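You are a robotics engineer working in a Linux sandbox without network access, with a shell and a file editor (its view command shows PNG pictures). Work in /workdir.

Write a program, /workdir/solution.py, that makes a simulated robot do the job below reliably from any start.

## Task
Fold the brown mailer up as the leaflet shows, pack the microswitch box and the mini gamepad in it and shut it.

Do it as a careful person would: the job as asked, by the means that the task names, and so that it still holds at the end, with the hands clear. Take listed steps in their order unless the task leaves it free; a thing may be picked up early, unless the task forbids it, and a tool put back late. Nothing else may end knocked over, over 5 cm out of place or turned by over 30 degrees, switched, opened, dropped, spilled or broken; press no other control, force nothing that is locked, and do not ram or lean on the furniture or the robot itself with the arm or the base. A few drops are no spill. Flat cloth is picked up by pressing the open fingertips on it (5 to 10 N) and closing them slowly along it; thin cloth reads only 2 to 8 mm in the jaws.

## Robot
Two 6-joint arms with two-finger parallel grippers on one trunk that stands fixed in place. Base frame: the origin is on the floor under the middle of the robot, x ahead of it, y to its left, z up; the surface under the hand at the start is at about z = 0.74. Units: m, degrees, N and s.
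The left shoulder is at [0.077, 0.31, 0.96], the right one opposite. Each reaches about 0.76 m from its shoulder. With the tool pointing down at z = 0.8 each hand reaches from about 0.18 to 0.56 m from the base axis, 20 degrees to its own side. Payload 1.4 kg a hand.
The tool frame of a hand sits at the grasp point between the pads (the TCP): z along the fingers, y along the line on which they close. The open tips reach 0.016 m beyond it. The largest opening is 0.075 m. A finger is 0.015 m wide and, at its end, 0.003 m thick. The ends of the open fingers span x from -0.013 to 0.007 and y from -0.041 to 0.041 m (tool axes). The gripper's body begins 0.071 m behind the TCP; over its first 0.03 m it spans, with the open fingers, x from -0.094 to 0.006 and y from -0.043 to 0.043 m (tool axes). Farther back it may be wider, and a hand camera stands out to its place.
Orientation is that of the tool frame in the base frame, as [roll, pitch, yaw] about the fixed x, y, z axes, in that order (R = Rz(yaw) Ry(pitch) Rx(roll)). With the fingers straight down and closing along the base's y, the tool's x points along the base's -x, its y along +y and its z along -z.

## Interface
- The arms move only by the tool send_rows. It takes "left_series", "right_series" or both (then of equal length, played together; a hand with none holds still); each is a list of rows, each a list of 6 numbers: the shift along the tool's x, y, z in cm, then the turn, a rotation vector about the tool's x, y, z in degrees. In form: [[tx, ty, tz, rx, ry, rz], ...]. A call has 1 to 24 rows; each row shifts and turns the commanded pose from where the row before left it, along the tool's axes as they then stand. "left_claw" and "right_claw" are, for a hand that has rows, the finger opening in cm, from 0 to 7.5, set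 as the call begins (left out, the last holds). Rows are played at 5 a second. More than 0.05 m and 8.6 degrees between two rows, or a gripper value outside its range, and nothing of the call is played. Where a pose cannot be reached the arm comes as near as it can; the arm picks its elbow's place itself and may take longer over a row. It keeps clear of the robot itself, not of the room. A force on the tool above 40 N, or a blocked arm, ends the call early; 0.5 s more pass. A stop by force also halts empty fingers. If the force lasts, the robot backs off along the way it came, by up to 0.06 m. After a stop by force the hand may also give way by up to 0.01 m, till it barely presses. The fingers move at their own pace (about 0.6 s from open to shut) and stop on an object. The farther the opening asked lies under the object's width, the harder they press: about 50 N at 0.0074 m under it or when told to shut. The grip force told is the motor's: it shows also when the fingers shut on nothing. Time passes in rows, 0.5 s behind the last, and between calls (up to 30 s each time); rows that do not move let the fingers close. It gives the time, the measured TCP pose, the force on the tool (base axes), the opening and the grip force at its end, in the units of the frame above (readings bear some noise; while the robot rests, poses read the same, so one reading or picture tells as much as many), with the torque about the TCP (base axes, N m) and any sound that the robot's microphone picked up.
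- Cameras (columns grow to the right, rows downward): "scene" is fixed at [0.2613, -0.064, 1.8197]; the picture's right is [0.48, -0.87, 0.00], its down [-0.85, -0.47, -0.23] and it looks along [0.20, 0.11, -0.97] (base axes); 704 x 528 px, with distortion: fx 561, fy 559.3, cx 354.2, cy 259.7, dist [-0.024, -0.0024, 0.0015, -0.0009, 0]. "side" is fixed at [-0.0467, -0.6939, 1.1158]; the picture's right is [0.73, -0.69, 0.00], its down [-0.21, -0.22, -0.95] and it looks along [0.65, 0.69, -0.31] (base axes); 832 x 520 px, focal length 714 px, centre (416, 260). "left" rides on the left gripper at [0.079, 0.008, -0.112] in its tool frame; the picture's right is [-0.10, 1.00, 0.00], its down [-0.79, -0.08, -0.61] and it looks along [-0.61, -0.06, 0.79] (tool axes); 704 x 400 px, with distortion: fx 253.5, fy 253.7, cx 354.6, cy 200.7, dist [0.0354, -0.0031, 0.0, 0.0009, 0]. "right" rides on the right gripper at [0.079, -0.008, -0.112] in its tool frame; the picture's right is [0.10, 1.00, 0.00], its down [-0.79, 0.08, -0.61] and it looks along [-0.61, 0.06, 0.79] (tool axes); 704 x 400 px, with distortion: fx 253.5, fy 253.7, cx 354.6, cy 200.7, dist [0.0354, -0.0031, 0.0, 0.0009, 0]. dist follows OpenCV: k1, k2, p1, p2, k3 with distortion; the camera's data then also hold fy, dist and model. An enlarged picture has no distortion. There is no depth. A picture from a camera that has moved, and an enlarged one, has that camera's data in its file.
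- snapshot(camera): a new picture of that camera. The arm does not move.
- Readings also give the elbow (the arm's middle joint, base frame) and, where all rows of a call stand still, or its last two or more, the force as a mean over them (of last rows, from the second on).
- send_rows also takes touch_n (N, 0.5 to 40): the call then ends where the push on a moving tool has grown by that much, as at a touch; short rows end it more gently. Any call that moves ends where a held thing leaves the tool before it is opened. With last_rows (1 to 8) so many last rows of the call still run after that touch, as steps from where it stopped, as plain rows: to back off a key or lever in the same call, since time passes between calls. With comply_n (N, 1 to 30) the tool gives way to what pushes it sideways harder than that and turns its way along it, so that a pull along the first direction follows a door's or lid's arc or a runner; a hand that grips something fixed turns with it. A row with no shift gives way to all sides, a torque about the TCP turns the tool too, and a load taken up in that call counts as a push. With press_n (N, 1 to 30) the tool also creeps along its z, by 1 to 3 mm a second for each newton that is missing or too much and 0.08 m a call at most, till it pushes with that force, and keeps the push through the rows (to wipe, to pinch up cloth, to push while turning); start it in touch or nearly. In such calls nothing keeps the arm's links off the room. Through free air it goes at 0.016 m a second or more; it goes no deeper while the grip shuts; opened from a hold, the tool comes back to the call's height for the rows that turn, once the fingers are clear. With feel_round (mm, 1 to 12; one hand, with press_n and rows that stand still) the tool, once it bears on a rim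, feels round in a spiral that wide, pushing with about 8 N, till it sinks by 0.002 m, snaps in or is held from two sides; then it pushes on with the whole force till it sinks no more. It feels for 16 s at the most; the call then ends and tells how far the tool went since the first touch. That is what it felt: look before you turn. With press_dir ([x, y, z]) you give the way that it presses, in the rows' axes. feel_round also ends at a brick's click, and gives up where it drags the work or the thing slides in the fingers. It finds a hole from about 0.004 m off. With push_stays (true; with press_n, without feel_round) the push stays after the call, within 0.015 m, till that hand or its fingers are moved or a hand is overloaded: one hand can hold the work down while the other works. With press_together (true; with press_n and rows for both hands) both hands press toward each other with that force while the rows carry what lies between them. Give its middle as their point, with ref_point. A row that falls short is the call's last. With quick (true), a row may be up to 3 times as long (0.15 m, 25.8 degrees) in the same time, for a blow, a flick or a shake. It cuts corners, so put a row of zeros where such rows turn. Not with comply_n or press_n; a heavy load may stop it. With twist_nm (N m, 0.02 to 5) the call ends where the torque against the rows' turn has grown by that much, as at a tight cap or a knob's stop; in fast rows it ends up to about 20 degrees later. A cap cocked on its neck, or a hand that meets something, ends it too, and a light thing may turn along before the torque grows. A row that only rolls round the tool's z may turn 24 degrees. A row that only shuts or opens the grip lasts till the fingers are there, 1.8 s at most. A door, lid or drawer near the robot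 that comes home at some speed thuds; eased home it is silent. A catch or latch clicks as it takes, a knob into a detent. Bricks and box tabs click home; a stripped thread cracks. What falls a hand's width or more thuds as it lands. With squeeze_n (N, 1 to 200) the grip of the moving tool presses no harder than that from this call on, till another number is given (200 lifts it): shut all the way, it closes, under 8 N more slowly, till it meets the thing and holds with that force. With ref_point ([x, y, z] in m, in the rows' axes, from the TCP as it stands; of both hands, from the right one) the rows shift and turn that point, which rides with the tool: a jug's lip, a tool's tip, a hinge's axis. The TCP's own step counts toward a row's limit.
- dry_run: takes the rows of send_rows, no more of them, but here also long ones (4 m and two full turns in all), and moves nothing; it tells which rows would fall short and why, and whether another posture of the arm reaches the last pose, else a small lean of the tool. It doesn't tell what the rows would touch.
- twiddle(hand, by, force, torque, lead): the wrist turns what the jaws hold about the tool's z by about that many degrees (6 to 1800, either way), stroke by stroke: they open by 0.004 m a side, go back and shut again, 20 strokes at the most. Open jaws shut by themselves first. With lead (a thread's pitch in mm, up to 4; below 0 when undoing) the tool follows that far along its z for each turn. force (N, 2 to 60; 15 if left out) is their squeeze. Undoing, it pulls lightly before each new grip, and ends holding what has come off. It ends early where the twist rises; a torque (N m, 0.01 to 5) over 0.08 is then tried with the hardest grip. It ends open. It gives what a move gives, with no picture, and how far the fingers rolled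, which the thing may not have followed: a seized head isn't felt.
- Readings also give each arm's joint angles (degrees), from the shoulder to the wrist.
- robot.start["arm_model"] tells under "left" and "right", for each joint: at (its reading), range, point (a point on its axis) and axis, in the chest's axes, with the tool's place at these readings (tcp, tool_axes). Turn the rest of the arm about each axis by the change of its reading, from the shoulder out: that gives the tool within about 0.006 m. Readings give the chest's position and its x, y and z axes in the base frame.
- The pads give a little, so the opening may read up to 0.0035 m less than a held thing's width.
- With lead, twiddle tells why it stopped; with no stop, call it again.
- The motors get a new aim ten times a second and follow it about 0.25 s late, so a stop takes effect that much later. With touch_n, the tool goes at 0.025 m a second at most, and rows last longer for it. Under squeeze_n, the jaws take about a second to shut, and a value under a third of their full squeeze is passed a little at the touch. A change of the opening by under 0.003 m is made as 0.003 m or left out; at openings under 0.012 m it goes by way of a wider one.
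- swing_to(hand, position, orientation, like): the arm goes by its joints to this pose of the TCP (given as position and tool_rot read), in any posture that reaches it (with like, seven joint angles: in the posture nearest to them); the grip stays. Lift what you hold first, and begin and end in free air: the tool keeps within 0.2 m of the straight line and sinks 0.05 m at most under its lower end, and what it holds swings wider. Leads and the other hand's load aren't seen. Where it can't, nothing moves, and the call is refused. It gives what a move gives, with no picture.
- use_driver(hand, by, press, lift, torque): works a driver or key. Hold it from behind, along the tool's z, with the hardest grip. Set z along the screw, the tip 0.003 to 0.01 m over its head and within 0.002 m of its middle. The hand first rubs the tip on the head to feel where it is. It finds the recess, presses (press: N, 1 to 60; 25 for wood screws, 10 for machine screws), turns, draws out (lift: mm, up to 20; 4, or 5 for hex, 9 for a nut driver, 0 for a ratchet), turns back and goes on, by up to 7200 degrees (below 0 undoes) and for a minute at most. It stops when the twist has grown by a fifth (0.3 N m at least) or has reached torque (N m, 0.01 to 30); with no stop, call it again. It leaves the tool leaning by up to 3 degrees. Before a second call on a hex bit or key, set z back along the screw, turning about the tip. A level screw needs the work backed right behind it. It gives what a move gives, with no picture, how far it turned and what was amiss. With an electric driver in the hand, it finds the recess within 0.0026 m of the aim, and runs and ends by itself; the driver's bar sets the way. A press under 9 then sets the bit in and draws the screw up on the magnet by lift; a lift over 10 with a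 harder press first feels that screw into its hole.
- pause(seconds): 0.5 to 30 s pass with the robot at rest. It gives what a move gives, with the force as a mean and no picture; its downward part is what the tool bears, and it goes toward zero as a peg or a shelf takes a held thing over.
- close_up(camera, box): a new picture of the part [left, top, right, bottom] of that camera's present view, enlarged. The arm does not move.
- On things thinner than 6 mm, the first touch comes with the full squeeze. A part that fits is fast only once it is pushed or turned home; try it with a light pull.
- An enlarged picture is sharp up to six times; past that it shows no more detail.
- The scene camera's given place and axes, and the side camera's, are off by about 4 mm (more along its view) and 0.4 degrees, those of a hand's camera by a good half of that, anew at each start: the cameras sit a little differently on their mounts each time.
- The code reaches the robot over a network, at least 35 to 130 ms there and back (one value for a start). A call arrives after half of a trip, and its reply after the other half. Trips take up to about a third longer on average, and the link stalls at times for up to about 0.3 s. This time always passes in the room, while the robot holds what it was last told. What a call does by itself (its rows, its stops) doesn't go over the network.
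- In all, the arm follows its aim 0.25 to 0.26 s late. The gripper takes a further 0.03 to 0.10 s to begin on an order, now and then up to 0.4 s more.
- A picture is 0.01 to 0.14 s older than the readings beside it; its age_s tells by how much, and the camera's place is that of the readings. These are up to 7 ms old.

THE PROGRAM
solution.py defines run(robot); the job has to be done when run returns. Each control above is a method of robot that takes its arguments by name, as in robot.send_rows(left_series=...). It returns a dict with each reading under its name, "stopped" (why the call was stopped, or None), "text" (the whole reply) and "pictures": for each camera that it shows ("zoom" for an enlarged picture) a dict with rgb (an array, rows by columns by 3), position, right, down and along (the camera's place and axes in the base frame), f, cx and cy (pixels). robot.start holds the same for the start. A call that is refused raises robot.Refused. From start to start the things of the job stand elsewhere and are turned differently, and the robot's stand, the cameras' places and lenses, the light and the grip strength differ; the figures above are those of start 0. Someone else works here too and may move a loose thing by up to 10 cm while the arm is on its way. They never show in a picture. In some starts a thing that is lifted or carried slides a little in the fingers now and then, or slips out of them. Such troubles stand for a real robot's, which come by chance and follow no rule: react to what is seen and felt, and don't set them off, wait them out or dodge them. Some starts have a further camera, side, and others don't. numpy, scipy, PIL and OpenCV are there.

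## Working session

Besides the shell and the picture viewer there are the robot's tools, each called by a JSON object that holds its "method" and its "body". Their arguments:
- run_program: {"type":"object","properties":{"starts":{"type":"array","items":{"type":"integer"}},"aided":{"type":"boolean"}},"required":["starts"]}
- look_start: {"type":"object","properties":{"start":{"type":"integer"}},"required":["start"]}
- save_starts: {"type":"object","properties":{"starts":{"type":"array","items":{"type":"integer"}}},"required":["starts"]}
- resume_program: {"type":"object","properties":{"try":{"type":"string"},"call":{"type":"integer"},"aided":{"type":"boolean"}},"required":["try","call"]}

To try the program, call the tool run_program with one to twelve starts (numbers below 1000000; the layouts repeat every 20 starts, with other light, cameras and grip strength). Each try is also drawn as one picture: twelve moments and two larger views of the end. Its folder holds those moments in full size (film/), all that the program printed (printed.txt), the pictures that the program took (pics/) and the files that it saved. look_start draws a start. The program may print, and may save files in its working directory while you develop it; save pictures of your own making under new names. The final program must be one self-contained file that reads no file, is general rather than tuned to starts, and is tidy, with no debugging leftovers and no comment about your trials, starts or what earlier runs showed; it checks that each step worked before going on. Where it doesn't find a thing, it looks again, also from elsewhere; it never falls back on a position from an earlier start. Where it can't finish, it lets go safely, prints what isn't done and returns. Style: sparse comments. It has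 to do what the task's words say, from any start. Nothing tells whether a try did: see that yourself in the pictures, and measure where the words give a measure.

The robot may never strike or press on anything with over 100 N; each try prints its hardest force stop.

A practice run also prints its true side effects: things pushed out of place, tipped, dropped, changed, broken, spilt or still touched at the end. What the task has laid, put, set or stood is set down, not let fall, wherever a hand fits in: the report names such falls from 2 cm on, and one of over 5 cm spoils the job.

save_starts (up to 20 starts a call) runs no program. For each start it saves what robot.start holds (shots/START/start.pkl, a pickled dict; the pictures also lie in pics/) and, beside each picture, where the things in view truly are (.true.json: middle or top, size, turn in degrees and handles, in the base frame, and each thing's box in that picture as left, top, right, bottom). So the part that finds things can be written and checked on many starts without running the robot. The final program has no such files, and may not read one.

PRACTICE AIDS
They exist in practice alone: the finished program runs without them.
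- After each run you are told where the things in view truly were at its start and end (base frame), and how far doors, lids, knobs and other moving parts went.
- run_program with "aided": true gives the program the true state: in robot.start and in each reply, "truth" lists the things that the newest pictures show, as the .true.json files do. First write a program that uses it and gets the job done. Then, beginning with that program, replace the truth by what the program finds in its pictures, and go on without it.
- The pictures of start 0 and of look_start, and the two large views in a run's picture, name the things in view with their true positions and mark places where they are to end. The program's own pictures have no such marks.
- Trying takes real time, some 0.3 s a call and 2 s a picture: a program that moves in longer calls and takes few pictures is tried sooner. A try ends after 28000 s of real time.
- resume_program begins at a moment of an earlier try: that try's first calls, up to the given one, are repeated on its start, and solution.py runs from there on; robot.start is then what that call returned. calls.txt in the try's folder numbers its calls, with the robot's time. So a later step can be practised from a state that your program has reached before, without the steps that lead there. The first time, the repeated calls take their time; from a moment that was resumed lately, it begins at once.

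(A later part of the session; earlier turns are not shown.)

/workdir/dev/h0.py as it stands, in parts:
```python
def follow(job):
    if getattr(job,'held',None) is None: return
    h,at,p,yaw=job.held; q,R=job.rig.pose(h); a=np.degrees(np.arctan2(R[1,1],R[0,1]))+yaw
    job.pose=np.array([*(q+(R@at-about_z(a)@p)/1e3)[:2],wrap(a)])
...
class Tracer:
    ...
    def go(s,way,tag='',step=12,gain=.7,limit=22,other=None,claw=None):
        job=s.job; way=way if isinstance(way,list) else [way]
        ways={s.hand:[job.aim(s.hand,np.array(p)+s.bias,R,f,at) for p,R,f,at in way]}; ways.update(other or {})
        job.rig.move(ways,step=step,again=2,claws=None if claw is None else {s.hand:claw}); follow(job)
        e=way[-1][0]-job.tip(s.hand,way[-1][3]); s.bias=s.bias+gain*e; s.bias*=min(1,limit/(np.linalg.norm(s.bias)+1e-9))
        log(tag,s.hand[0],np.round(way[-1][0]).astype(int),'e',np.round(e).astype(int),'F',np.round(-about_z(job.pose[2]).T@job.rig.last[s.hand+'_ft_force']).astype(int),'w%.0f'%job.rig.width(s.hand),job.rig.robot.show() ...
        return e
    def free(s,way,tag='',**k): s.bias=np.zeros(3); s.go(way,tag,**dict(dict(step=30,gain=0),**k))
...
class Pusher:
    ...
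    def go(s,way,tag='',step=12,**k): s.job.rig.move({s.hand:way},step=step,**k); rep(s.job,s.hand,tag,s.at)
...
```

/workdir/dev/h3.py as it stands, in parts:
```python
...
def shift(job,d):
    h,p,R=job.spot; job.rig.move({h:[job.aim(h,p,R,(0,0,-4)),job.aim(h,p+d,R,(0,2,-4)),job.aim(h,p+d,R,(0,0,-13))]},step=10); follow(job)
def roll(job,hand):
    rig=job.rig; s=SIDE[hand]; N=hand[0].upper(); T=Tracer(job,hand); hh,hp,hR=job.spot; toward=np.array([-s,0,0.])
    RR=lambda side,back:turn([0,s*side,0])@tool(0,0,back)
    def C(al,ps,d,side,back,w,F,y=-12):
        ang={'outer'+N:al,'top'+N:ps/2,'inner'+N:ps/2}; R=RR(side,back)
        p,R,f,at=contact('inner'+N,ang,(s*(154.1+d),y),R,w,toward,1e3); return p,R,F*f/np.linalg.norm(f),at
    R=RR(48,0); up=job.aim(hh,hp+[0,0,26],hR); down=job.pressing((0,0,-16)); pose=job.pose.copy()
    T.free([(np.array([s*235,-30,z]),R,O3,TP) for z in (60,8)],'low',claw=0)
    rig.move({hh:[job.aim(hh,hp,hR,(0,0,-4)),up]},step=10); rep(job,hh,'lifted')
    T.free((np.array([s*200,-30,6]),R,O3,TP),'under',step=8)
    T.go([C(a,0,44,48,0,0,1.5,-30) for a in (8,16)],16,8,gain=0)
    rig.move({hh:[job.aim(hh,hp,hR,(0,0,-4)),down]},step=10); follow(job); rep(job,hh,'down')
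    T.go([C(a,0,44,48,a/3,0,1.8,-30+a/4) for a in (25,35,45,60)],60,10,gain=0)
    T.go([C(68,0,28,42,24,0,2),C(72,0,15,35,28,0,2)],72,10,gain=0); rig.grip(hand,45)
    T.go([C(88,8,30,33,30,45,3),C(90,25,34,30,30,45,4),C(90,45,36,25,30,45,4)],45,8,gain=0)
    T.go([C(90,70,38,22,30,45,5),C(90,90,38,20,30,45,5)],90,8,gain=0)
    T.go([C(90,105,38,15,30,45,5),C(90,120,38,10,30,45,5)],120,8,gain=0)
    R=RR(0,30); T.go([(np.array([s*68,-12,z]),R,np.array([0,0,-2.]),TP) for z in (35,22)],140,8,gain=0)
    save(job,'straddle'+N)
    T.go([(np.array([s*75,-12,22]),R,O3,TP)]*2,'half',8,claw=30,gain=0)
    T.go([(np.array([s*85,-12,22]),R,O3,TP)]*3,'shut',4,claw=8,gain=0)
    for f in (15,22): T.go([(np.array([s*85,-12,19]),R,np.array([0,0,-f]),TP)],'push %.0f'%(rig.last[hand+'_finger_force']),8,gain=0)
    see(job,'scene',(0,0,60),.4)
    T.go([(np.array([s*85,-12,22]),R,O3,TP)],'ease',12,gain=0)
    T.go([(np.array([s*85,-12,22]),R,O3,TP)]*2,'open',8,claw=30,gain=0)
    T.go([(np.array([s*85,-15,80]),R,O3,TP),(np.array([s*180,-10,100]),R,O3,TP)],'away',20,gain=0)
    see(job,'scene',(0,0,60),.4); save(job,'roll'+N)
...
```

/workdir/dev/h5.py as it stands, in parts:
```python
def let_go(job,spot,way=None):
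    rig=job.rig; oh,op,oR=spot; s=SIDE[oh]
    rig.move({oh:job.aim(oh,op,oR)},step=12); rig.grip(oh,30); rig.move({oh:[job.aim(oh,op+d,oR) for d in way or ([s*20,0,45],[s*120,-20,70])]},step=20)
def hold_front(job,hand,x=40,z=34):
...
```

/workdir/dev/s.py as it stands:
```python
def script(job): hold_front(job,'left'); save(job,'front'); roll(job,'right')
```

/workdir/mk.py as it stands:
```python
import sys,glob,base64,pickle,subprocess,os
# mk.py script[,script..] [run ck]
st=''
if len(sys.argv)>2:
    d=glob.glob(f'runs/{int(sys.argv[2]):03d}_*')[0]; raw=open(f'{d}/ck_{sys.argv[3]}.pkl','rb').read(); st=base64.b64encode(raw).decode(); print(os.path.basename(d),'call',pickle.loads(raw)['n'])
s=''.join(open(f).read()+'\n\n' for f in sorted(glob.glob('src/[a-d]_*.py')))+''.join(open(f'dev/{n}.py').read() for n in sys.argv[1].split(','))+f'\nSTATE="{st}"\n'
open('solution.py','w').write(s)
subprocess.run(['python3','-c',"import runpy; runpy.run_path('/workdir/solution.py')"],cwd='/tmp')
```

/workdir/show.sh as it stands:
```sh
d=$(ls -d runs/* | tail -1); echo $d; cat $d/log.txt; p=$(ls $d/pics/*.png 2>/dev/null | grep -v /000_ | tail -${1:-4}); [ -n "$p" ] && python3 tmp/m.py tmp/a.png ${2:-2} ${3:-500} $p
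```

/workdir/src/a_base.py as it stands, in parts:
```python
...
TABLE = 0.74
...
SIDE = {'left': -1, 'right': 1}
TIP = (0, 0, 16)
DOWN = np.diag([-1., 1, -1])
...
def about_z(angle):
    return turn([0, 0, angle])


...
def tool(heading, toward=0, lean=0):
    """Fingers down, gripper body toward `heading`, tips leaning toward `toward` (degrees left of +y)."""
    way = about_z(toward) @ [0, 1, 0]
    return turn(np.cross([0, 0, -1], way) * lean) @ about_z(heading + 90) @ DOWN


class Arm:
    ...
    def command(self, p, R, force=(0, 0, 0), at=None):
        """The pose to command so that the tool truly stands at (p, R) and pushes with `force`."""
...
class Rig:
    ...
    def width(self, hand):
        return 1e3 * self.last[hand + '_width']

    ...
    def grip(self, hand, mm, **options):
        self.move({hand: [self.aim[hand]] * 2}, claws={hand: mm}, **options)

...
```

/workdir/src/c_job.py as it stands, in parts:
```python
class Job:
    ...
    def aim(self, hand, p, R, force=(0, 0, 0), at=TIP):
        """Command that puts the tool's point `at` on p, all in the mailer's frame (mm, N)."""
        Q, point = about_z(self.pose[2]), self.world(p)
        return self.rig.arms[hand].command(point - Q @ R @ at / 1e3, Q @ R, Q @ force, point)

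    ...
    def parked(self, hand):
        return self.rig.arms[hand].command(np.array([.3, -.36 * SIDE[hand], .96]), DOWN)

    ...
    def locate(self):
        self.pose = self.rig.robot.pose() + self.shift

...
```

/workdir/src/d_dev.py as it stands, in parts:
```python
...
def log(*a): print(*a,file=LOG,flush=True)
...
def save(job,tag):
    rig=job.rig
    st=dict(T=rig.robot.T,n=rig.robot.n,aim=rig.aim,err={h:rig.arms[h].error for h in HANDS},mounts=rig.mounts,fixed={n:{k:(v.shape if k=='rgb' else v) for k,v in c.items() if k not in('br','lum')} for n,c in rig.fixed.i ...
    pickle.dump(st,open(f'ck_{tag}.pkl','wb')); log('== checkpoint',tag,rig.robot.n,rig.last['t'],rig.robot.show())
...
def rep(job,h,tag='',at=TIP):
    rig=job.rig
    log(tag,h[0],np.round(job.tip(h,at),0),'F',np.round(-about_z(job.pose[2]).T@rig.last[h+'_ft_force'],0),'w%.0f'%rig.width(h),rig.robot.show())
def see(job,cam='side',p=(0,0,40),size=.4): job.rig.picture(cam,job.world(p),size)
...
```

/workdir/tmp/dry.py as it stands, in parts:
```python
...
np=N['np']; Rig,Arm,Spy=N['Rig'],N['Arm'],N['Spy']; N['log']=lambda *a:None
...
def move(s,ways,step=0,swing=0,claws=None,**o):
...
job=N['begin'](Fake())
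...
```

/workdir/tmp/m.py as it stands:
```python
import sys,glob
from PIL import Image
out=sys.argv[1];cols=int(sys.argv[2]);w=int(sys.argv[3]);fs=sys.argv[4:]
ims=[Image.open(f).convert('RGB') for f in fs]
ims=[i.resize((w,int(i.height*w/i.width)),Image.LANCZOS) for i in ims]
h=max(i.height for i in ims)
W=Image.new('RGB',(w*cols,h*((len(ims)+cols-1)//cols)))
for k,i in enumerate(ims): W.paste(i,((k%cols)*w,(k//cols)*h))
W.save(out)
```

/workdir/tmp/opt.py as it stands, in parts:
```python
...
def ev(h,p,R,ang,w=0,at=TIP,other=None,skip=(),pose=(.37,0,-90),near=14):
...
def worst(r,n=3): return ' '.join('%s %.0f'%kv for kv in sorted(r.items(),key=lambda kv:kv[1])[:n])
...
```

```bash
cd /workdir && sh show.sh 2 2 600
```

```text
runs/048_start7
over l [-40 -50  34] e [ 0  2 -1] F [ 2  1 -2] w35 back=89 bearL=89 bearR=91 fearL=89 fearR=91 front=89 innerL=99 outerL=90 topL=80 | 0.394 -0.009 -93
press l [-38. -51.  35.] F [  1.   0. -12.] w2 back=89 bearL=89 bearR=91 fearL=89 fearR=91 front=89 innerL=99 outerL=90 topL=80 | 0.393 -0.009 -93
alone l [-39. -52.  36.] F [  2.   0. -13.] w2 back=90 bearL=90 fearL=89 front=90 innerL=99 lid=-2 outerL=90 topL=80 | 0.393 -0.009 -93
== checkpoint front 140 322.0 back=90 bearL=90 fearL=89 front=90 innerL=99 lid=-2 outerL=90 topL=80 | 0.393 -0.009 -93
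low r [235 -30   8] e [-1  4 -1] F [ 1  3 -4] w0 back=90 bearL=89 fearL=89 front=90 innerL=99 lid=-2 outerL=90 topL=80 | 0.393 -0.009 -93
lifted l [-41. -55.  56.] F [0. 3. 3.] w2 back=90 bearL=89 fearL=89 front=89 innerL=99 lid=-2 outerL=90 topL=80 | 0.390 -0.008 -92 tilt 2
under r [200 -30   6] e [-6  3  3] F [-3 -5  5] w0 back=90 bearL=89 fearL=89 fearR=83 front=89 innerL=99 outerL=90 outerR=1 topL=80 | 0.390 -0.008 -92 tilt 2
16 r [209  -7  35] e [-6  3  1] F [-2 -1  3] w0 back=90 bearL=89 fearL=89 fearR=83 front=89 innerL=99 innerR=3 outerL=90 outerR=6 topL=80 topR=4 | 0.391 -0.003 -92 tilt 3
down l [-39. -52.  36.] F [  5.   3. -18.] w2 back=90 bearL=90 fearL=90 fearR=83 front=91 innerL=99 innerR=5 outerL=90 outerR=8 topL=80 topR=5 | 0.389 -0.002 -91
60 r [144 -21  95] e [ 3  4 -1] F [-2 -2  2] w0 bearL=89 bearR=85 fearL=90 fearR=87 front=91 innerL=99 innerR=8 outerL=90 outerR=55 topL=80 topR=8 | 0.389 -0.002 -91
72 r [127 -39 117] e [ 3 -1 -3] F [-2 -2  5] w0 bearL=89 bearR=87 fearL=90 fearR=88 front=91 innerL=99 innerR=4 outerL=90 outerR=72 topL=80 topR=5 | 0.389 -0.002 -91
45 r [ 61 -17  94] e [-4  3  3] F [-4  0  0] w45 bearL=89 bearR=90 fearL=90 fearR=90 front=91 innerL=99 innerR=13 outerL=90 outerR=90 topL=80 topR=30 | 0.389 -0.002 -91
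90 r [ 44 -17  67] e [-7  2  7] F [ 1  0 -4] w46 bearL=89 bearR=90 fearL=90 fearR=90 front=91 innerL=99 innerR=11 outerL=90 outerR=90 topL=80 topR=84 | 0.389 -0.002 -91
120 r [ 47 -17  45] e [-13   2   5] F [-2  2 -5] w46 bearL=89 bearR=89 fearL=90 fearR=89 front=91 innerL=99 innerR=37 outerL=90 outerR=88 topL=80 topR=98 | 0.389 -0.002 -91
140 r [ 68 -12  22] e [-1  3 -1] F [0 1 1] w45 back=88 bearL=89 bearR=89 fearL=90 fearR=89 front=91 innerL=99 innerR=43 outerL=90 outerR=89 topL=80 topR=98 | 0.389 -0.002 -91
== checkpoint straddleR 152 347.7 back=88 bearL=89 bearR=89 fearL=90 fearR=89 front=91 innerL=99 innerR=43 outerL=90 outerR=89 topL=80 topR=98 | 0.389 -0.002 -91
half r [ 75 -12  22] e [-1  2  1] F [ 1 -1  0] w30 back=88 bearL=89 bearR=89 fearL=90 fearR=89 front=91 innerL=99 innerR=65 outerL=90 outerR=89 topL=80 topR=90 | 0.389 -0.002 -91
shut r [ 85 -12  22] e [-1  2  0] F [ 1 -1 -1] w9 bearL=89 bearR=90 fearL=90 fearR=90 front=91 innerL=99 innerR=109 outerL=90 outerR=90 topL=80 topR=71 | 0.389 -0.002 -91
push 27 r [ 85 -12  19] e [ 2  1 -3] F [ -1   2 -17] w9 bearL=89 bearR=90 fearL=90 fearR=90 front=91 innerL=99 innerR=109 outerL=90 outerR=90 topL=80 topR=71 | 0.389 -0.002 -91
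   >> right hand out of reach, approached as far as the arm can: row 4 (row 4: the arm would meet the robot's body; short by 0.004 m and 1.0 degrees)
^^^^^^^^^^^^^^^^^^^^^^^^^^^^^^^
  File "solution.py", line 510, in go
    job.rig.move(ways,step=step,again=2,claws=None if claw is None else {s.hand:claw}); follow(job)
    ~~~~~~~~~~~~^^^^^^^^^^^^^^^^^^^^^^^^^^^^^^^^^^^^^^^^^^^^^^^^^^^^^^^^^^^^^^^^^^^^^^
  File "solution.py", line 200, in move
    raise Failed('an arm could not follow its way')
<run_path>.Failed: an arm could not follow its way

== checkpoint end 156 355.1 bearL=89 bearR=90 fearL=90 fearR=90 front=91 innerL=99 innerR=108 outerL=90 outerR=90 topL=80 topR=72 | 0.389 -0.002 -91
```

View /workdir/tmp/a.png

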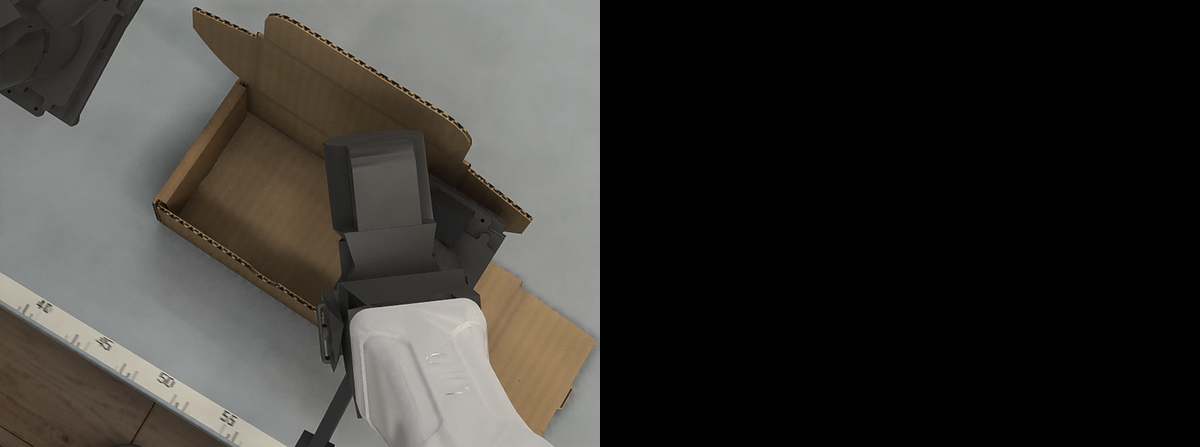

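```bash
cd /workdir && echo "def script(job): shift(job,[0,28,0]); job.spot='left',job.tip('left'),job.spot[2]; roll(job,'right')" > dev/s.py; python3 mk.py h0,h2,h3,h4,h5,s 48 front; python3 tmp/dry.py back=88 x=.42
```

```text
048_start7 call 140
dry ok
```

{"method": "resume_program", "body": {"try": "048_start7", "call": 140, "aided": true}}

```text
start 7: the program ran to its end; ended at 366 s after 22 calls; force stops 0; side effects: mailer front is still touched; picture: runs/049_start7/film.png
truly, at the start (base frame, m): brown mailer middle [0.412, -0.028, 0.741], turned -83.0 degrees; microswitch box middle [0.514, -0.332, 0.748], turned -22.0 degrees; brown mailer inside top [0.416, -0.027, 0.743], turned -83.0 degrees; mini gamepad middle [0.439, 0.347, 0.748], turned -146.0 degrees; brown mailer right front ear middle [0.347, -0.145, 0.741], turned to -0.0 degrees (shut 90.0, open 0.0); brown mailer front wall middle [0.332, -0.038, 0.741], turned to 0.0 degrees (shut 90.0, open 0.0); brown mailer right outer wall middle [0.428, -0.145, 0.741], turned to -0.0 degrees (shut 90.0, open 0.0); brown mailer right wall top middle [0.432, -0.177, 0.741], turned to -0.0 degrees (shut 90.0, open 0.0); brown mailer right inner wall middle [0.436, -0.209, 0.741], turned to -0.0 degrees (shut 90.0, open 0.0); brown mailer left front ear middle [0.32, 0.069, 0.741], turned to -0.0 degrees (shut 90.0, open 0.0); brown mailer right back ear middle [0.505, -0.124, 0.741], turned to 0.0 degrees (shut 90.0, open 0.0); brown mailer back wall middle [0.493, -0.017, 0.741], turned to -0.0 degrees (shut 90.0, open 0.0); brown mailer left outer wall middle [0.397, 0.089, 0.741], turned to -0.0 degrees (shut 90.0, open 0.0); brown mailer left wall top middle [0.393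, 0.122, 0.741], turned to -0.0 degrees (shut 90.0, open 0.0); brown mailer left back ear middle [0.477, 0.089, 0.741], turned to 0.0 degrees (shut 90.0, open 0.0); brown mailer right lid wing middle [0.584, -0.105, 0.741], turned to 0.0 degrees (shut 90.0, open 0.0)
truly, at the end (base frame, m): brown mailer middle [0.419, -0.005, 0.741], turned -91.0 degrees; microswitch box middle [0.514, -0.332, 0.748], turned -22.0 degrees; brown mailer inside top [0.423, -0.005, 0.743], turned -91.0 degrees; mini gamepad middle [0.439, 0.347, 0.748], turned -146.0 degrees; brown mailer left front ear middle [0.391, 0.081, 0.769], turned to 89.5 degrees (shut 90.0, open 0.0); brown mailer front wall middle [0.368, -0.004, 0.771], turned to 91.0 degrees (shut 90.0, open 0.0); brown mailer left inner wall middle [0.42, 0.077, 0.773], turned to 99.1 degrees (shut 90.0, open 0.0); brown mailer left wall top middle [0.42, 0.081, 0.801], turned to 80.1 degrees (shut 90.0, open 0.0); brown mailer left outer wall middle [0.42, 0.084, 0.771], turned to 89.6 degrees (shut 90.0, open 0.0); brown mailer left back ear middle [0.449, 0.08, 0.77], turned to 89.4 degrees (shut 90.0, open 0.0); brown mailer right lid wing middle [0.471, -0.104, 0.851], turned to 0.0 degrees (shut 90.0, open 0.0); brown mailer right wall top middle [0.418, -0.09, 0.801], turned to 84.9 degrees (shut 90.0, open 0.0); brown mailer back wall middle [0.47, -0.005, 0.771], turned to 89.3 degrees (shut 90.0, open 0.0); brown mailer right outer wall middle [0.418, -0.093, 0.771], turned to 89.5 degrees (shut 90.0, open 0.0); brown mailer right front ear middle [0.389, -0.089, 0.769], turned to 89.4 degrees (shut 90.0, open 0.0); brown mailer right inner wall middle [0.418, -0.086, 0.772], turned to 94.4 degrees (shut 90.0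, open 0.0)
truly, parts that move: brown mailer right front ear turns from 90 (shut) to 0 (open) degrees: -0 at the start, -0 to 91.3 on the way, 89.4 at the end; brown mailer front wall turns from 90 (shut) to 0 (open) degrees: 0 at the start, 0 to 91 on the way, 91 at the end; brown mailer right outer wall turns from 90 (shut) to 0 (open) degrees: -0 at the start, -0 to 90.4 on the way, 89.5 at the end; brown mailer right wall top turns from 90 (shut) to 0 (open) degrees: -0 at the start, -0 to 99.1 on the way, 84.9 at the end; brown mailer right inner wall turns from 90 (shut) to 0 (open) degrees: -0 at the start, -0 to 110.5 on the way, 94.4 at the end; brown mailer left front ear turns from 90 (shut) to 0 (open) degrees: -0 at the start, -0 to 89.5 on the way, 89.5 at the end; brown mailer right back ear turns from 90 (shut) to 0 (open) degrees: 0 at the start, 0 to 91.2 on the way, 89.4 at the end; brown mailer back wall turns from 90 (shut) to 0 (open) degrees: -0 at the start, -0 to 89.7 on the way, 89.3 at the end
```

```bash
cd /workdir && sh show.sh 2 2 600 | cut -c1-200
```

```text
runs/049_start7
low r [235 -30   8] e [ 0  2 -1] F [ 1  3 -2] w0 back=90 fearL=89 fearR=83 front=89 innerL=99 lid=-1 outerL=90 topL=80 | 0.422 -0.015 -93
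lifted l [-41. -57.  55.] F [1. 1. 2.] w2 back=90 fearL=89 fearR=83 front=89 innerL=99 lid=-1 outerL=90 topL=80 | 0.419 -0.013 -92 tilt 2
under r [200 -30   6] e [-7  2  3] F [-2 -2  3] w0 back=90 fearL=89 fearR=83 front=89 innerL=99 lid=-1 outerL=90 outerR=2 topL=80 | 0.419 -0.011 -92 tilt 2
16 r [209  -7  35] e [-8  2  1] F [-2 -2  3] w0 back=90 fearL=89 fearR=83 front=89 innerL=99 innerR=3 lid=-1 outerL=90 outerR=6 topL=80 topR=4 | 0.420 -0.006 -91 tilt 3
down l [-39. -52.  36.] F [  5.   4. -18.] w2 back=90 fearL=90 fearR=83 front=91 innerL=99 innerR=5 lid=-1 outerL=90 outerR=8 topL=80 topR=5 | 0.418 -0.004 -91
60 r [144 -21  95] e [ 3  4 -1] F [-2 -4  2] w0 back=88 bearR=85 fearL=90 fearR=87 front=91 innerL=99 innerR=7 outerL=90 outerR=55 topL=80 topR=8 | 0.418 -0.004 -91
72 r [127 -39 117] e [ 2 -1 -3] F [-1 -3  1] w0 back=88 bearR=87 fearL=90 fearR=88 front=91 innerL=99 innerR=4 outerL=90 outerR=72 topL=80 topR=5 | 0.418 -0.004 -91
45 r [ 61 -17  94] e [-6  3  5] F [-3  2 -2] w45 back=88 bearR=90 fearL=90 fearR=90 front=91 innerL=99 innerR=12 outerL=90 outerR=90 topL=80 topR=28 | 0.418 -0.004 -91
90 r [ 44 -17  67] e [-9  1  7] F [-2  4 -4] w46 back=88 bearR=90 fearL=90 fearR=90 front=91 innerL=99 innerR=11 outerL=90 outerR=90 topL=80 topR=85 | 0.418 -0.005 -91
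120 r [ 47 -17  45] e [-13   1   5] F [-3  5 -5] w46 back=88 bearR=90 fearL=90 fearR=90 front=91 innerL=99 innerR=38 outerL=90 outerR=90 topL=80 topR=99 | 0.418 -0.005 -91
140 r [ 68 -12  22] e [-1  3 -2] F [-2  0 -3] w45 back=88 bearR=89 fearL=90 fearR=90 front=91 innerL=99 innerR=40 outerL=90 outerR=90 topL=80 topR=98 | 0.418 -0.005 -91
== checkpoint straddleR 153 351.7 back=88 bearR=89 fearL=90 fearR=90 front=91 innerL=99 innerR=40 outerL=90 outerR=90 topL=80 topR=98 | 0.418 -0.005 -91
half r [ 75 -12  22] e [-1  2  0] F [ 1 -1  0] w30 back=88 bearR=90 fearL=90 fearR=90 front=91 innerL=99 innerR=54 outerL=90 outerR=90 topL=80 topR=99 | 0.418 -0.005 -91
shut r [ 85 -12  22] e [-2  2 -2] F [ 1 -1 -2] w9 back=88 bearR=90 fearL=90 fearR=90 front=91 innerL=99 innerR=110 outerL=90 outerR=90 topL=80 topR=70 | 0.419 -0.004 -91
   >> heard: click
push 13 r [ 85 -12  19] e [ 1  0 -4] F [ -2   4 -17] w9 back=88 bearR=90 fearL=90 fearR=90 front=91 innerL=99 innerR=100 outerL=90 outerR=90 topL=80 topR=80 | 0.419 -0.004 -91
push 15 r [ 85 -12  19] e [ 2  1 -2] F [ -2   2 -21] w9 back=89 bearR=90 fearL=90 fearR=90 front=91 innerL=99 innerR=96 outerL=90 outerR=90 topL=80 topR=84 | 0.419 -0.004 -91
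ease r [ 85 -12  22] e [-1  1  1] F [-3  2  0] w9 back=89 bearR=90 fearL=90 fearR=90 front=91 innerL=99 innerR=95 outerL=90 outerR=90 topL=80 topR=85 | 0.419 -0.005 -91
open r [ 85 -12  22] e [-1  2  0] F [-1  1  0] w30 back=89 bearR=89 fearL=90 fearR=89 front=91 innerL=99 innerR=94 outerL=90 outerR=90 topL=80 topR=85 | 0.419 -0.005 -91
away r [180 -10 100] e [-1  1  1] F [ 3 -4  2] w30 back=89 fearL=90 fearR=89 front=91 innerL=99 innerR=94 outerL=90 outerR=90 topL=80 topR=85 | 0.419 -0.005 -91
== checkpoint rollR 162 365.3 back=89 fearL=90 fearR=89 front=91 innerL=99 innerR=94 outerL=90 outerR=90 topL=80 topR=85 | 0.419 -0.005 -91
== checkpoint end 162 365.3 back=89 fearL=90 fearR=89 front=91 innerL=99 innerR=94 outerL=90 outerR=90 topL=80 topR=85 | 0.419 -0.005 -91
```

View /workdir/tmp/a.png

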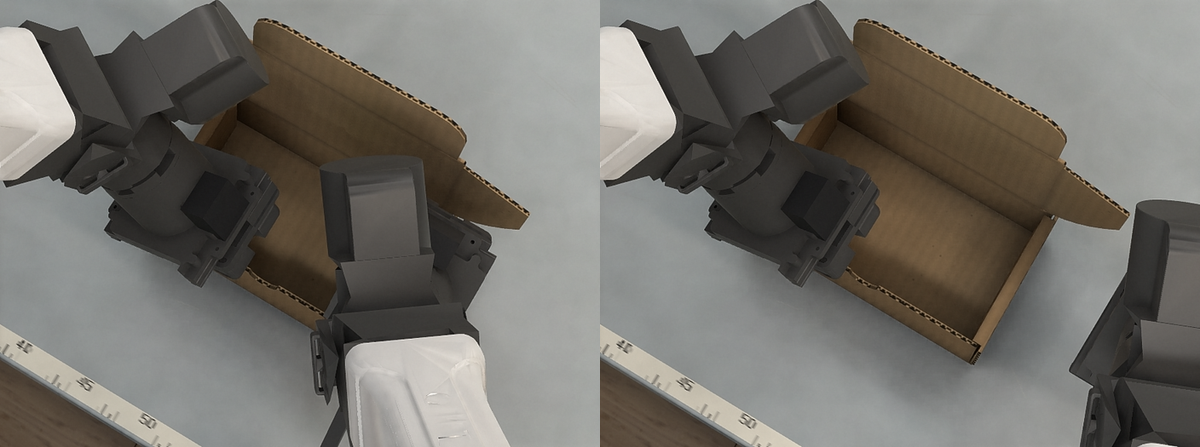

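```bash
cd /workdir
cat > tmp/t.py <<'E'
exec(open('/workdir/tmp/opt.py').read())
ang={'front':90,'back':90}
for n in 'LR': ang.update({'fear'+n:90,'bear'+n:90,'outer'+n:90,'top'+n:85,'inner'+n:95})
for pose in ((.42,0,-90),(.42,0,-105),(.42,0,-120),(.40,.05,-110),(.38,.0,-120),(.38,.0,-135)):
  for lean,x in ((0,0),(0,10),(-10,5),(10,10)):
    R=tool(90,-90,lean); out=[]
    r={}
    for z in (8,25,45,70):
        for k,v in ev('right',np.array([x,0,z]),R,ang,56,pose=pose,skip=('base',)).items(): r[k]=min(v,r.get(k,1e9))
    print(pose,lean,x,worst(r,6))
E
python3 tmp/t.py
```

```text
(0.42, 0, -90) 0 0 tuck:j5 -20 lid:j5 -4 wingL:body 0 lid:finger 0 tuck:body 0 back:finger 3
(0.42, 0, -90) 0 10 tuck:j5 -24 lid:j5 -4 wingL:body 0 lid:finger 0 tuck:body 0 back:finger 3
(0.42, 0, -90) -10 5 tuck:j5 -34 lid:finger 0 tuck:body 0 front:finger 2 back:finger 2 wingL:body 3
(0.42, 0, -90) 10 10 lid:j5 -7 wingL:j5 -6 tuck:j5 -3 outerL:finger 0 topL:finger 0 innerL:finger 0
(0.42, 0, -105) 0 0 tuck:j5 -6 lid:j5 -1 wingL:body 0 lid:finger 0 tuck:body 0 back:finger 3
(0.42, 0, -105) 0 10 tuck:j5 -12 lid:j5 -2 wingL:body 0 lid:finger 0 tuck:body 0 back:finger 3
(0.42, 0, -105) -10 5 tuck:j5 -23 lid:finger 0 tuck:body 0 front:finger 2 back:finger 2 wingL:body 3
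(0.42, 0, -105) 10 10 ik -10 wingL:j5 -1 lid:finger 0 outerL:finger 0 topL:finger 0 innerL:finger 0
(0.42, 0, -120) 0 0 lid:finger 0 wingL:body 0 tuck:body 0 back:finger 3 front:finger 3 tuck:j5 5
(0.42, 0, -120) 0 10 lid:finger 0 wingL:body 0 tuck:body 0 tuck:j5 1 back:finger 3 front:finger 3
(0.42, 0, -120) -10 5 tuck:j5 -7 lid:finger 0 tuck:body 0 front:finger 2 back:finger 2 wingL:body 3
(0.42, 0, -120) 10 10 ik -20 tuck:j4 -0 lid:finger 0 wingL:body 0 outerL:finger 0 topL:finger 0
(0.4, 0.05, -110) 0 0 ik -4 lid:finger 0 wingL:body 0 tuck:body 0 tuck:j5 2 back:finger 3
(0.4, 0.05, -110) 0 10 tuck:j5 -2 lid:finger 0 wingL:body 0 tuck:body 0 back:finger 3 front:finger 3
(0.4, 0.05, -110) -10 5 tuck:j5 -12 lid:finger 0 tuck:body 0 front:finger 2 back:finger 2 wingL:body 3
(0.4, 0.05, -110) 10 10 ik -35 lid:finger 0 wingL:body 0 outerL:finger 0 topL:finger 0 innerL:finger 0
(0.38, 0.0, -120) 0 0 lid:finger 0 wingL:body 0 tuck:body 0 back:finger 3 front:finger 3 topL:finger 5
(0.38, 0.0, -120) 0 10 lid:finger 0 wingL:body 0 tuck:body 0 back:finger 3 front:finger 3 tuck:j5 4
(0.38, 0.0, -120) -10 5 tuck:j5 -3 lid:finger 0 tuck:body 0 front:finger 2 back:finger 2 wingL:body 3
(0.38, 0.0, -120) 10 10 lid:finger 0 wingL:body 0 outerL:finger 0 topL:finger 0 innerL:finger 0 tuck:body 0
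(0.38, 0.0, -135) 0 0 lid:finger 0 wingL:body 0 tuck:body 0 back:finger 3 front:finger 3 topL:finger 5
(0.38, 0.0, -135) 0 10 lid:finger 0 wingL:body 0 tuck:body 0 back:finger 3 front:finger 3 topL:finger 8
(0.38, 0.0, -135) -10 5 lid:finger 0 tuck:body 0 front:finger 2 back:finger 2 wingL:body 3 tuck:j5 14
(0.38, 0.0, -135) 10 10 lid:finger 0 wingL:body 0 outerL:finger 0 topL:finger 0 innerL:finger 0 tuck:body 0
```

```bash
cd /workdir && python3 tmp/m.py tmp/a.png 2 700 start0/pics/000_side.png start0/pics/000_right.png
```

```text
(no output)
```

View /workdir/tmp/a.png

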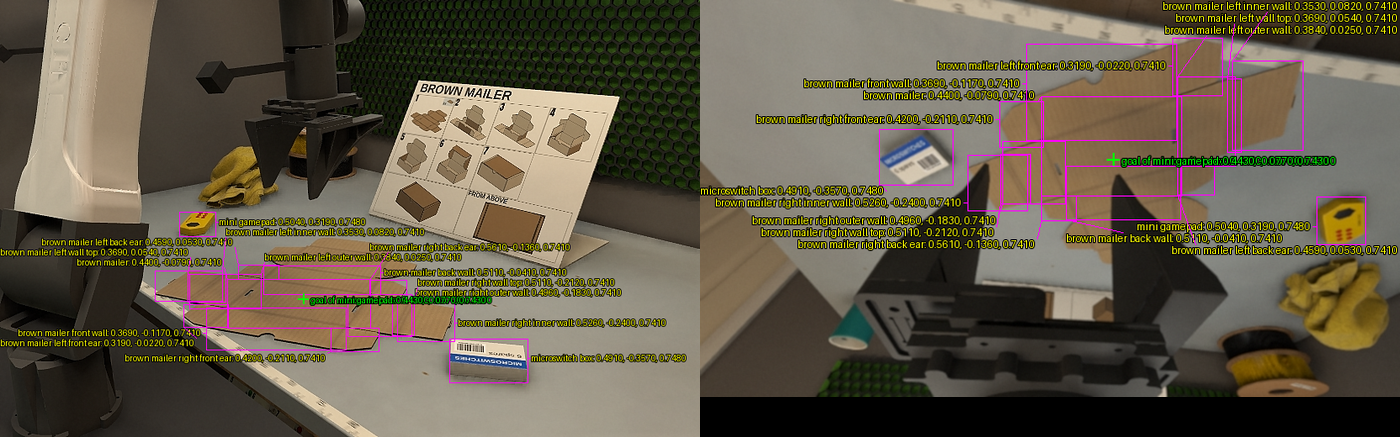

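```bash
cd /workdir && cat > dev/h6.py <<'E'
def slide(job,goal):
    rig=job.rig; h,p,R=job.spot; start=job.pose.copy(); way=[job.aim(h,p,R,(0,0,-2))]
    for u in np.linspace(0,1,5)[1:]:
        job.pose=start+u*(np.array(goal)-start); way.append(job.aim(h,p,R,(0,0,-2)))
    rig.move({h:way+way[-1:]},step=15,swing=4); follow(job); rep(job,h,'slid %s'%job.pose)
def pack(job,hand,name,wide,floor):
    rig=job.rig; s=SIDE[hand]; arm=rig.arms[hand]; T=Tracer(job,hand)
    t=rig.robot.T[name]; c=np.array([*t['centre'][:2],TABLE])+[*job.shift[:2],0]; h=6
    def at(z,R): return arm.command(c+[0,0,z/1e3]-R@TIP/1e3,R)
    R=max((about_z(t['yaw']+k)@DOWN for k in (0,180)),key=lambda R:at(h,R)[2])
    rig.move({hand:[at(110,R),at(40,R)]},claws={hand:75}); rig.move({hand:[at(h,R)]*2},step=12)
    p,Q=rig.pose(hand); log('pick',1e3*(p+Q@TIP/1e3-c)); h=1e3*(p+Q@TIP/1e3-c)[2]
    rig.grip(hand,0,squeeze_n=20); rig.grip(hand,0); log('w',rig.width(hand),rig.last[hand+'_finger_force'])
    rig.move({hand:at(120,R)},step=20); job.locate()
    R=tool(s*90,0,4); P=lambda z,dx=0,dy=0,f=0:(np.array([s*(4+dx),1+dy,z]),R,np.array([0,0,-f]),TP)
    T.free([P(120,60,-70),P(90,0,-10),P(80,0,-3)],'over'); T.go(P(72,0,-2),'fix'); T.go(P(floor+h+14),'in',10); see(job,'side',(0,0,60),.45)
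    T.go([P(floor+h+3),P(floor+h,f=2)],'down',5,gain=0); T.go([P(floor+h)]*2,'open',claw=wide+7,gain=0)
    T.go([P(floor+h+25),P(85,0,-4)],'up',12,gain=0); T.free([P(110,40,-30),P(110,120,-30)],'away')
    see(job,'scene',(0,0,60),.4); rig.grip(hand,35,squeeze_n=200); job.locate(); log(rig.robot.T[name]); save(job,'pack'+hand)
def packing(job):
    slide(job,(.40,0,-118)); job.held=None; let_go(job,job.spot); job.spot=None; job.rig.move({'left':job.parked('left')})
    pack(job,'right','microswitch box',52,3)
    hold_front(job,'right'); slide(job,(.40,0,-62)); job.held=None; let_go(job,job.spot); job.spot=None; job.rig.move({'right':job.parked('right')})
    pack(job,'left','mini gamepad',48,20)
    hold_front(job,'left'); slide(job,(.40,0,-90)); save(job,'packed')
E
echo "def script(job): packing(job)" > dev/s.py; python3 mk.py h0,h2,h3,h4,h5,h6,s 49 rollR; python3 tmp/dry.py back=88 x=.42
```

```text
049_start7 call 162
636/631/602 left point 1 margin 5
636/633/602 right point 1 margin 1
dry ok
```

{"method": "resume_program", "body": {"try": "049_start7", "call": 162, "aided": true}}

```text
start 7: the program ran to its end; ended at 405 s after 21 calls; force stops 0; side effects: mailer flap is still touched; picture: runs/050_start7/film.png
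truly, at the start (base frame, m): brown mailer middle [0.412, -0.028, 0.741], turned -83.0 degrees; microswitch box middle [0.514, -0.332, 0.748], turned -22.0 degrees; brown mailer inside top [0.416, -0.027, 0.743], turned -83.0 degrees; mini gamepad middle [0.439, 0.347, 0.748], turned -146.0 degrees; brown mailer right front ear middle [0.347, -0.145, 0.741], turned to -0.0 degrees (shut 90.0, open 0.0); brown mailer front wall middle [0.332, -0.038, 0.741], turned to 0.0 degrees (shut 90.0, open 0.0); brown mailer right outer wall middle [0.428, -0.145, 0.741], turned to -0.0 degrees (shut 90.0, open 0.0); brown mailer right wall top middle [0.432, -0.177, 0.741], turned to -0.0 degrees (shut 90.0, open 0.0); brown mailer right inner wall middle [0.436, -0.209, 0.741], turned to -0.0 degrees (shut 90.0, open 0.0); brown mailer left front ear middle [0.32, 0.069, 0.741], turned to -0.0 degrees (shut 90.0, open 0.0); brown mailer right back ear middle [0.505, -0.124, 0.741], turned to 0.0 degrees (shut 90.0, open 0.0); brown mailer back wall middle [0.493, -0.017, 0.741], turned to -0.0 degrees (shut 90.0, open 0.0); brown mailer left outer wall middle [0.397, 0.089, 0.741], turned to -0.0 degrees (shut 90.0, open 0.0); brown mailer left wall top middle [0.393, 0.122, 0.741], turned to -0.0 degrees (shut 90.0, open 0.0); brown mailer left back ear middle [0.477, 0.089, 0.741], turned to 0.0 degrees (shut 90.0, open 0.0); brown mailer right lid wing middle [0.584, -0.105, 0.741], turned to 0.0 degrees (shut 90.0, open 0.0)
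truly, at the end (base frame, m): brown mailer middle [0.345, 0.256, 0.741], turned 142.0 degrees; microswitch box middle [0.397, -0.007, 0.748], turned 63.0 degrees; brown mailer inside top [0.342, 0.253, 0.743], turned 142.0 degrees; mini gamepad middle [0.439, 0.347, 0.748], turned -146.0 degrees; brown mailer lid middle [0.314, 0.218, 0.85], turned to 2.2 degrees (shut 90.0, open 0.0); brown mailer back wall middle [0.313, 0.216, 0.771], turned to 90.2 degrees (shut 90.0, open 0.0); brown mailer right lid wing middle [0.237, 0.279, 0.851], turned to 1.4 degrees (shut 90.0, open 0.0); brown mailer right back ear middle [0.26, 0.286, 0.769], turned to 89.4 degrees (shut 90.0, open 0.0); brown mailer tuck flap middle [0.316, 0.221, 0.926], turned to 0.7 degrees (shut 90.0, open 0.0); brown mailer right wall top middle [0.277, 0.309, 0.801], turned to 84.9 degrees (shut 90.0, open 0.0); brown mailer right inner wall middle [0.28, 0.307, 0.772], turned to 94.4 degrees (shut 90.0, open 0.0); brown mailer right outer wall middle [0.275, 0.311, 0.771], turned to 89.5 degrees (shut 90.0, open 0.0); brown mailer left lid wing middle [0.392, 0.157, 0.851], turned to 0.2 degrees (shut 90.0, open 0.0); brown mailer left wall top middle [0.412, 0.204, 0.801], turned to 80.1 degrees (shut 90.0, open 0.0); brown mailer left inner wall middle [0.409, 0.206, 0.773], turned to 99.1 degrees (shut 90.0, open 0.0); brown mailer right front ear middle [0.295, 0.331, 0.769], turned to 89.4 degrees (shut 90.0, open 0.0)
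truly, parts that move: brown mailer right front ear turns from 90 (shut) to 0 (open) degrees: -0 at the start, -0 to 90 on the way, 89.4 at the end; brown mailer front wall turns from 90 (shut) to 0 (open) degrees: 0 at the start, 0 to 91 on the way, 90.7 at the end; brown mailer right outer wall turns from 90 (shut) to 0 (open) degrees: -0 at the start, -0 to 90.4 on the way, 89.5 at the end; brown mailer right wall top turns from 90 (shut) to 0 (open) degrees: -0 at the start, -0 to 99.1 on the way, 84.9 at the end; brown mailer right inner wall turns from 90 (shut) to 0 (open) degrees: -0 at the start, -0 to 110.5 on the way, 94.4 at the end; brown mailer left front ear turns from 90 (shut) to 0 (open) degrees: -0 at the start, -0 to -0 on the way, -0 at the end; brown mailer right back ear turns from 90 (shut) to 0 (open) degrees: 0 at the start, 0 to 90.1 on the way, 89.4 at the end; brown mailer back wall turns from 90 (shut) to 0 (open) degrees: -0 at the start, -0 to 90.2 on the way, 90.2 at the end
```

```bash
cd /workdir && sh show.sh 4 2 600 | cut -c1-200
```

```text
runs/050_start7
slid [   0.398    0.002 -117.095] l [-39. -52.  35.] F [ 0.  2. -3.] w2 back=89 bearR=89 front=91 innerL=99 innerR=94 lid=-1 outerL=90 outerR=90 topL=80 topR=85 | 0.397 -0.003 -117 tilt 1
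pick [-0.176 -1.417 11.504]
w 50.7 16.4
over r [ 4 -2 80] e [-1  3 -2] F [-8  3  1] w51 back=90 bearR=89 innerL=99 innerR=94 lid=1 outerL=90 outerR=90 topL=80 topR=85 wingR=1 | 0.341 0.148 -169
fix r [ 4 -1 72] e [ 1  2 -3] F [ 2  1 -2] w51 back=90 bearR=89 innerL=99 innerR=94 lid=1 outerL=90 outerR=90 topL=80 topR=85 wingR=1 | 0.341 0.148 -169
in r [ 4  1 29] e [ 0  2 -2] F [-1  1  0] w51 back=90 bearR=89 innerL=99 innerR=94 lid=1 outerL=90 outerR=90 topL=80 topR=85 wingR=1 | 0.341 0.148 -169
down r [ 4  1 15] e [-1  0  4] F [-9  4 -2] w51 back=90 bearR=89 innerL=99 innerR=94 lid=1 outerL=90 outerR=90 topL=80 topR=85 wingR=1 | 0.341 0.148 -169
open r [ 4  1 15] e [0 0 2] F [ 1  0 -1] w59 back=90 bearR=89 innerL=99 innerR=94 lid=1 outerL=90 outerR=90 topL=80 topR=85 wingR=1 | 0.341 0.148 -169
up r [ 4 -3 85] e [-3 -2  8] F [-1  0  3] w59 back=90 bearR=89 innerL=99 innerR=94 lid=1 outerL=90 outerR=90 topL=80 topR=85 wingR=1 | 0.341 0.148 -169
away r [124 -29 110] e [0 3 1] F [ 6 -2  0] w59 back=90 bearR=89 fearR=89 front=91 innerR=94 lid=1 outerR=90 topL=80 topR=85 wingR=1 | 0.341 0.148 -169
{'name': 'microswitch box', 'centre': [0.397, -0.007, 0.748], 'size': [0.084, 0.052, 0.017], 'yaw': 63.0, 'tilt': 0, 'foot_top_z': [0.74, 0.757]}
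== checkpoint packright 182 401.7 back=90 bearR=89 fearR=89 front=91 innerR=94 lid=1 outerR=90 topL=80 topR=85 wingR=1 | 0.341 0.148 -169
   >> right hand out of reach, approached as far as the arm can: row 13 (row 13: the arm would meet the robot's body; short by 0.013 m and 0.0 degrees)
^^^^^^^^^^^^^^^^^^^^^^^^^^^^^^^
  File "solution.py", line 510, in go
    job.rig.move(ways,step=step,again=2,claws=None if claw is None else {s.hand:claw}); follow(job)
    ~~~~~~~~~~~~^^^^^^^^^^^^^^^^^^^^^^^^^^^^^^^^^^^^^^^^^^^^^^^^^^^^^^^^^^^^^^^^^^^^^^
  File "solution.py", line 200, in move
    raise Failed('an arm could not follow its way')
<run_path>.Failed: an arm could not follow its way

== checkpoint end 183 404.9 back=90 bearR=89 fearR=89 innerL=99 innerR=94 lid=2 outerR=90 topL=80 topR=85 wingR=1 | 0.345 0.256 142
```

View /workdir/tmp/a.png

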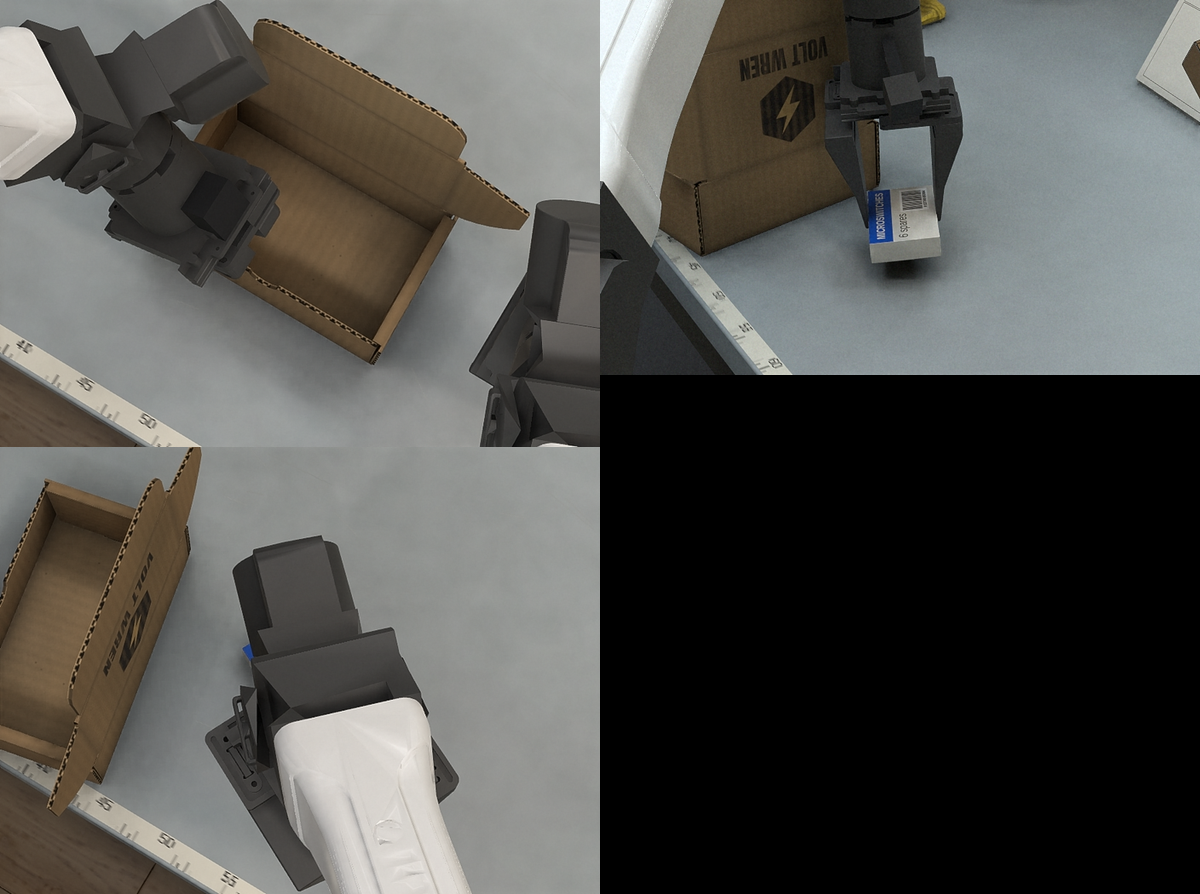

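```bash
cd /workdir && python3 - <<'E'
s=open('dev/h6.py').read()
s=s.replace("rig.move({hand:at(120,R)},step=20); job.locate()","rig.move({hand:at(max(z for z in (100,130,160,180) if at(z,R)[2]>2),R)},step=20); job.locate()")
s=s.replace("T.free([P(120,60,-70),P(90,0,-10),P(80,0,-3)],'over')","T.free([P(180,220,-10),P(175,120,-20),P(110,30,-20),P(80,0,-3)],'over')")
s=s.replace("T.free([P(110,40,-30),P(110,120,-30)],'away')","T.free([P(100,40,-20),P(100,130,-30)],'away')")
s=s.replace("h=6\n","h=4\n")
open('dev/h6.py','w').write(s)
E
python3 mk.py h0,h2,h3,h4,h5,h6,s 49 rollR; python3 tmp/dry.py back=88 x=.42
```

```text
049_start7 call 162
636/631/602 left point 1 margin 5
636/633/602 right point 1 margin 1
dry ok
```

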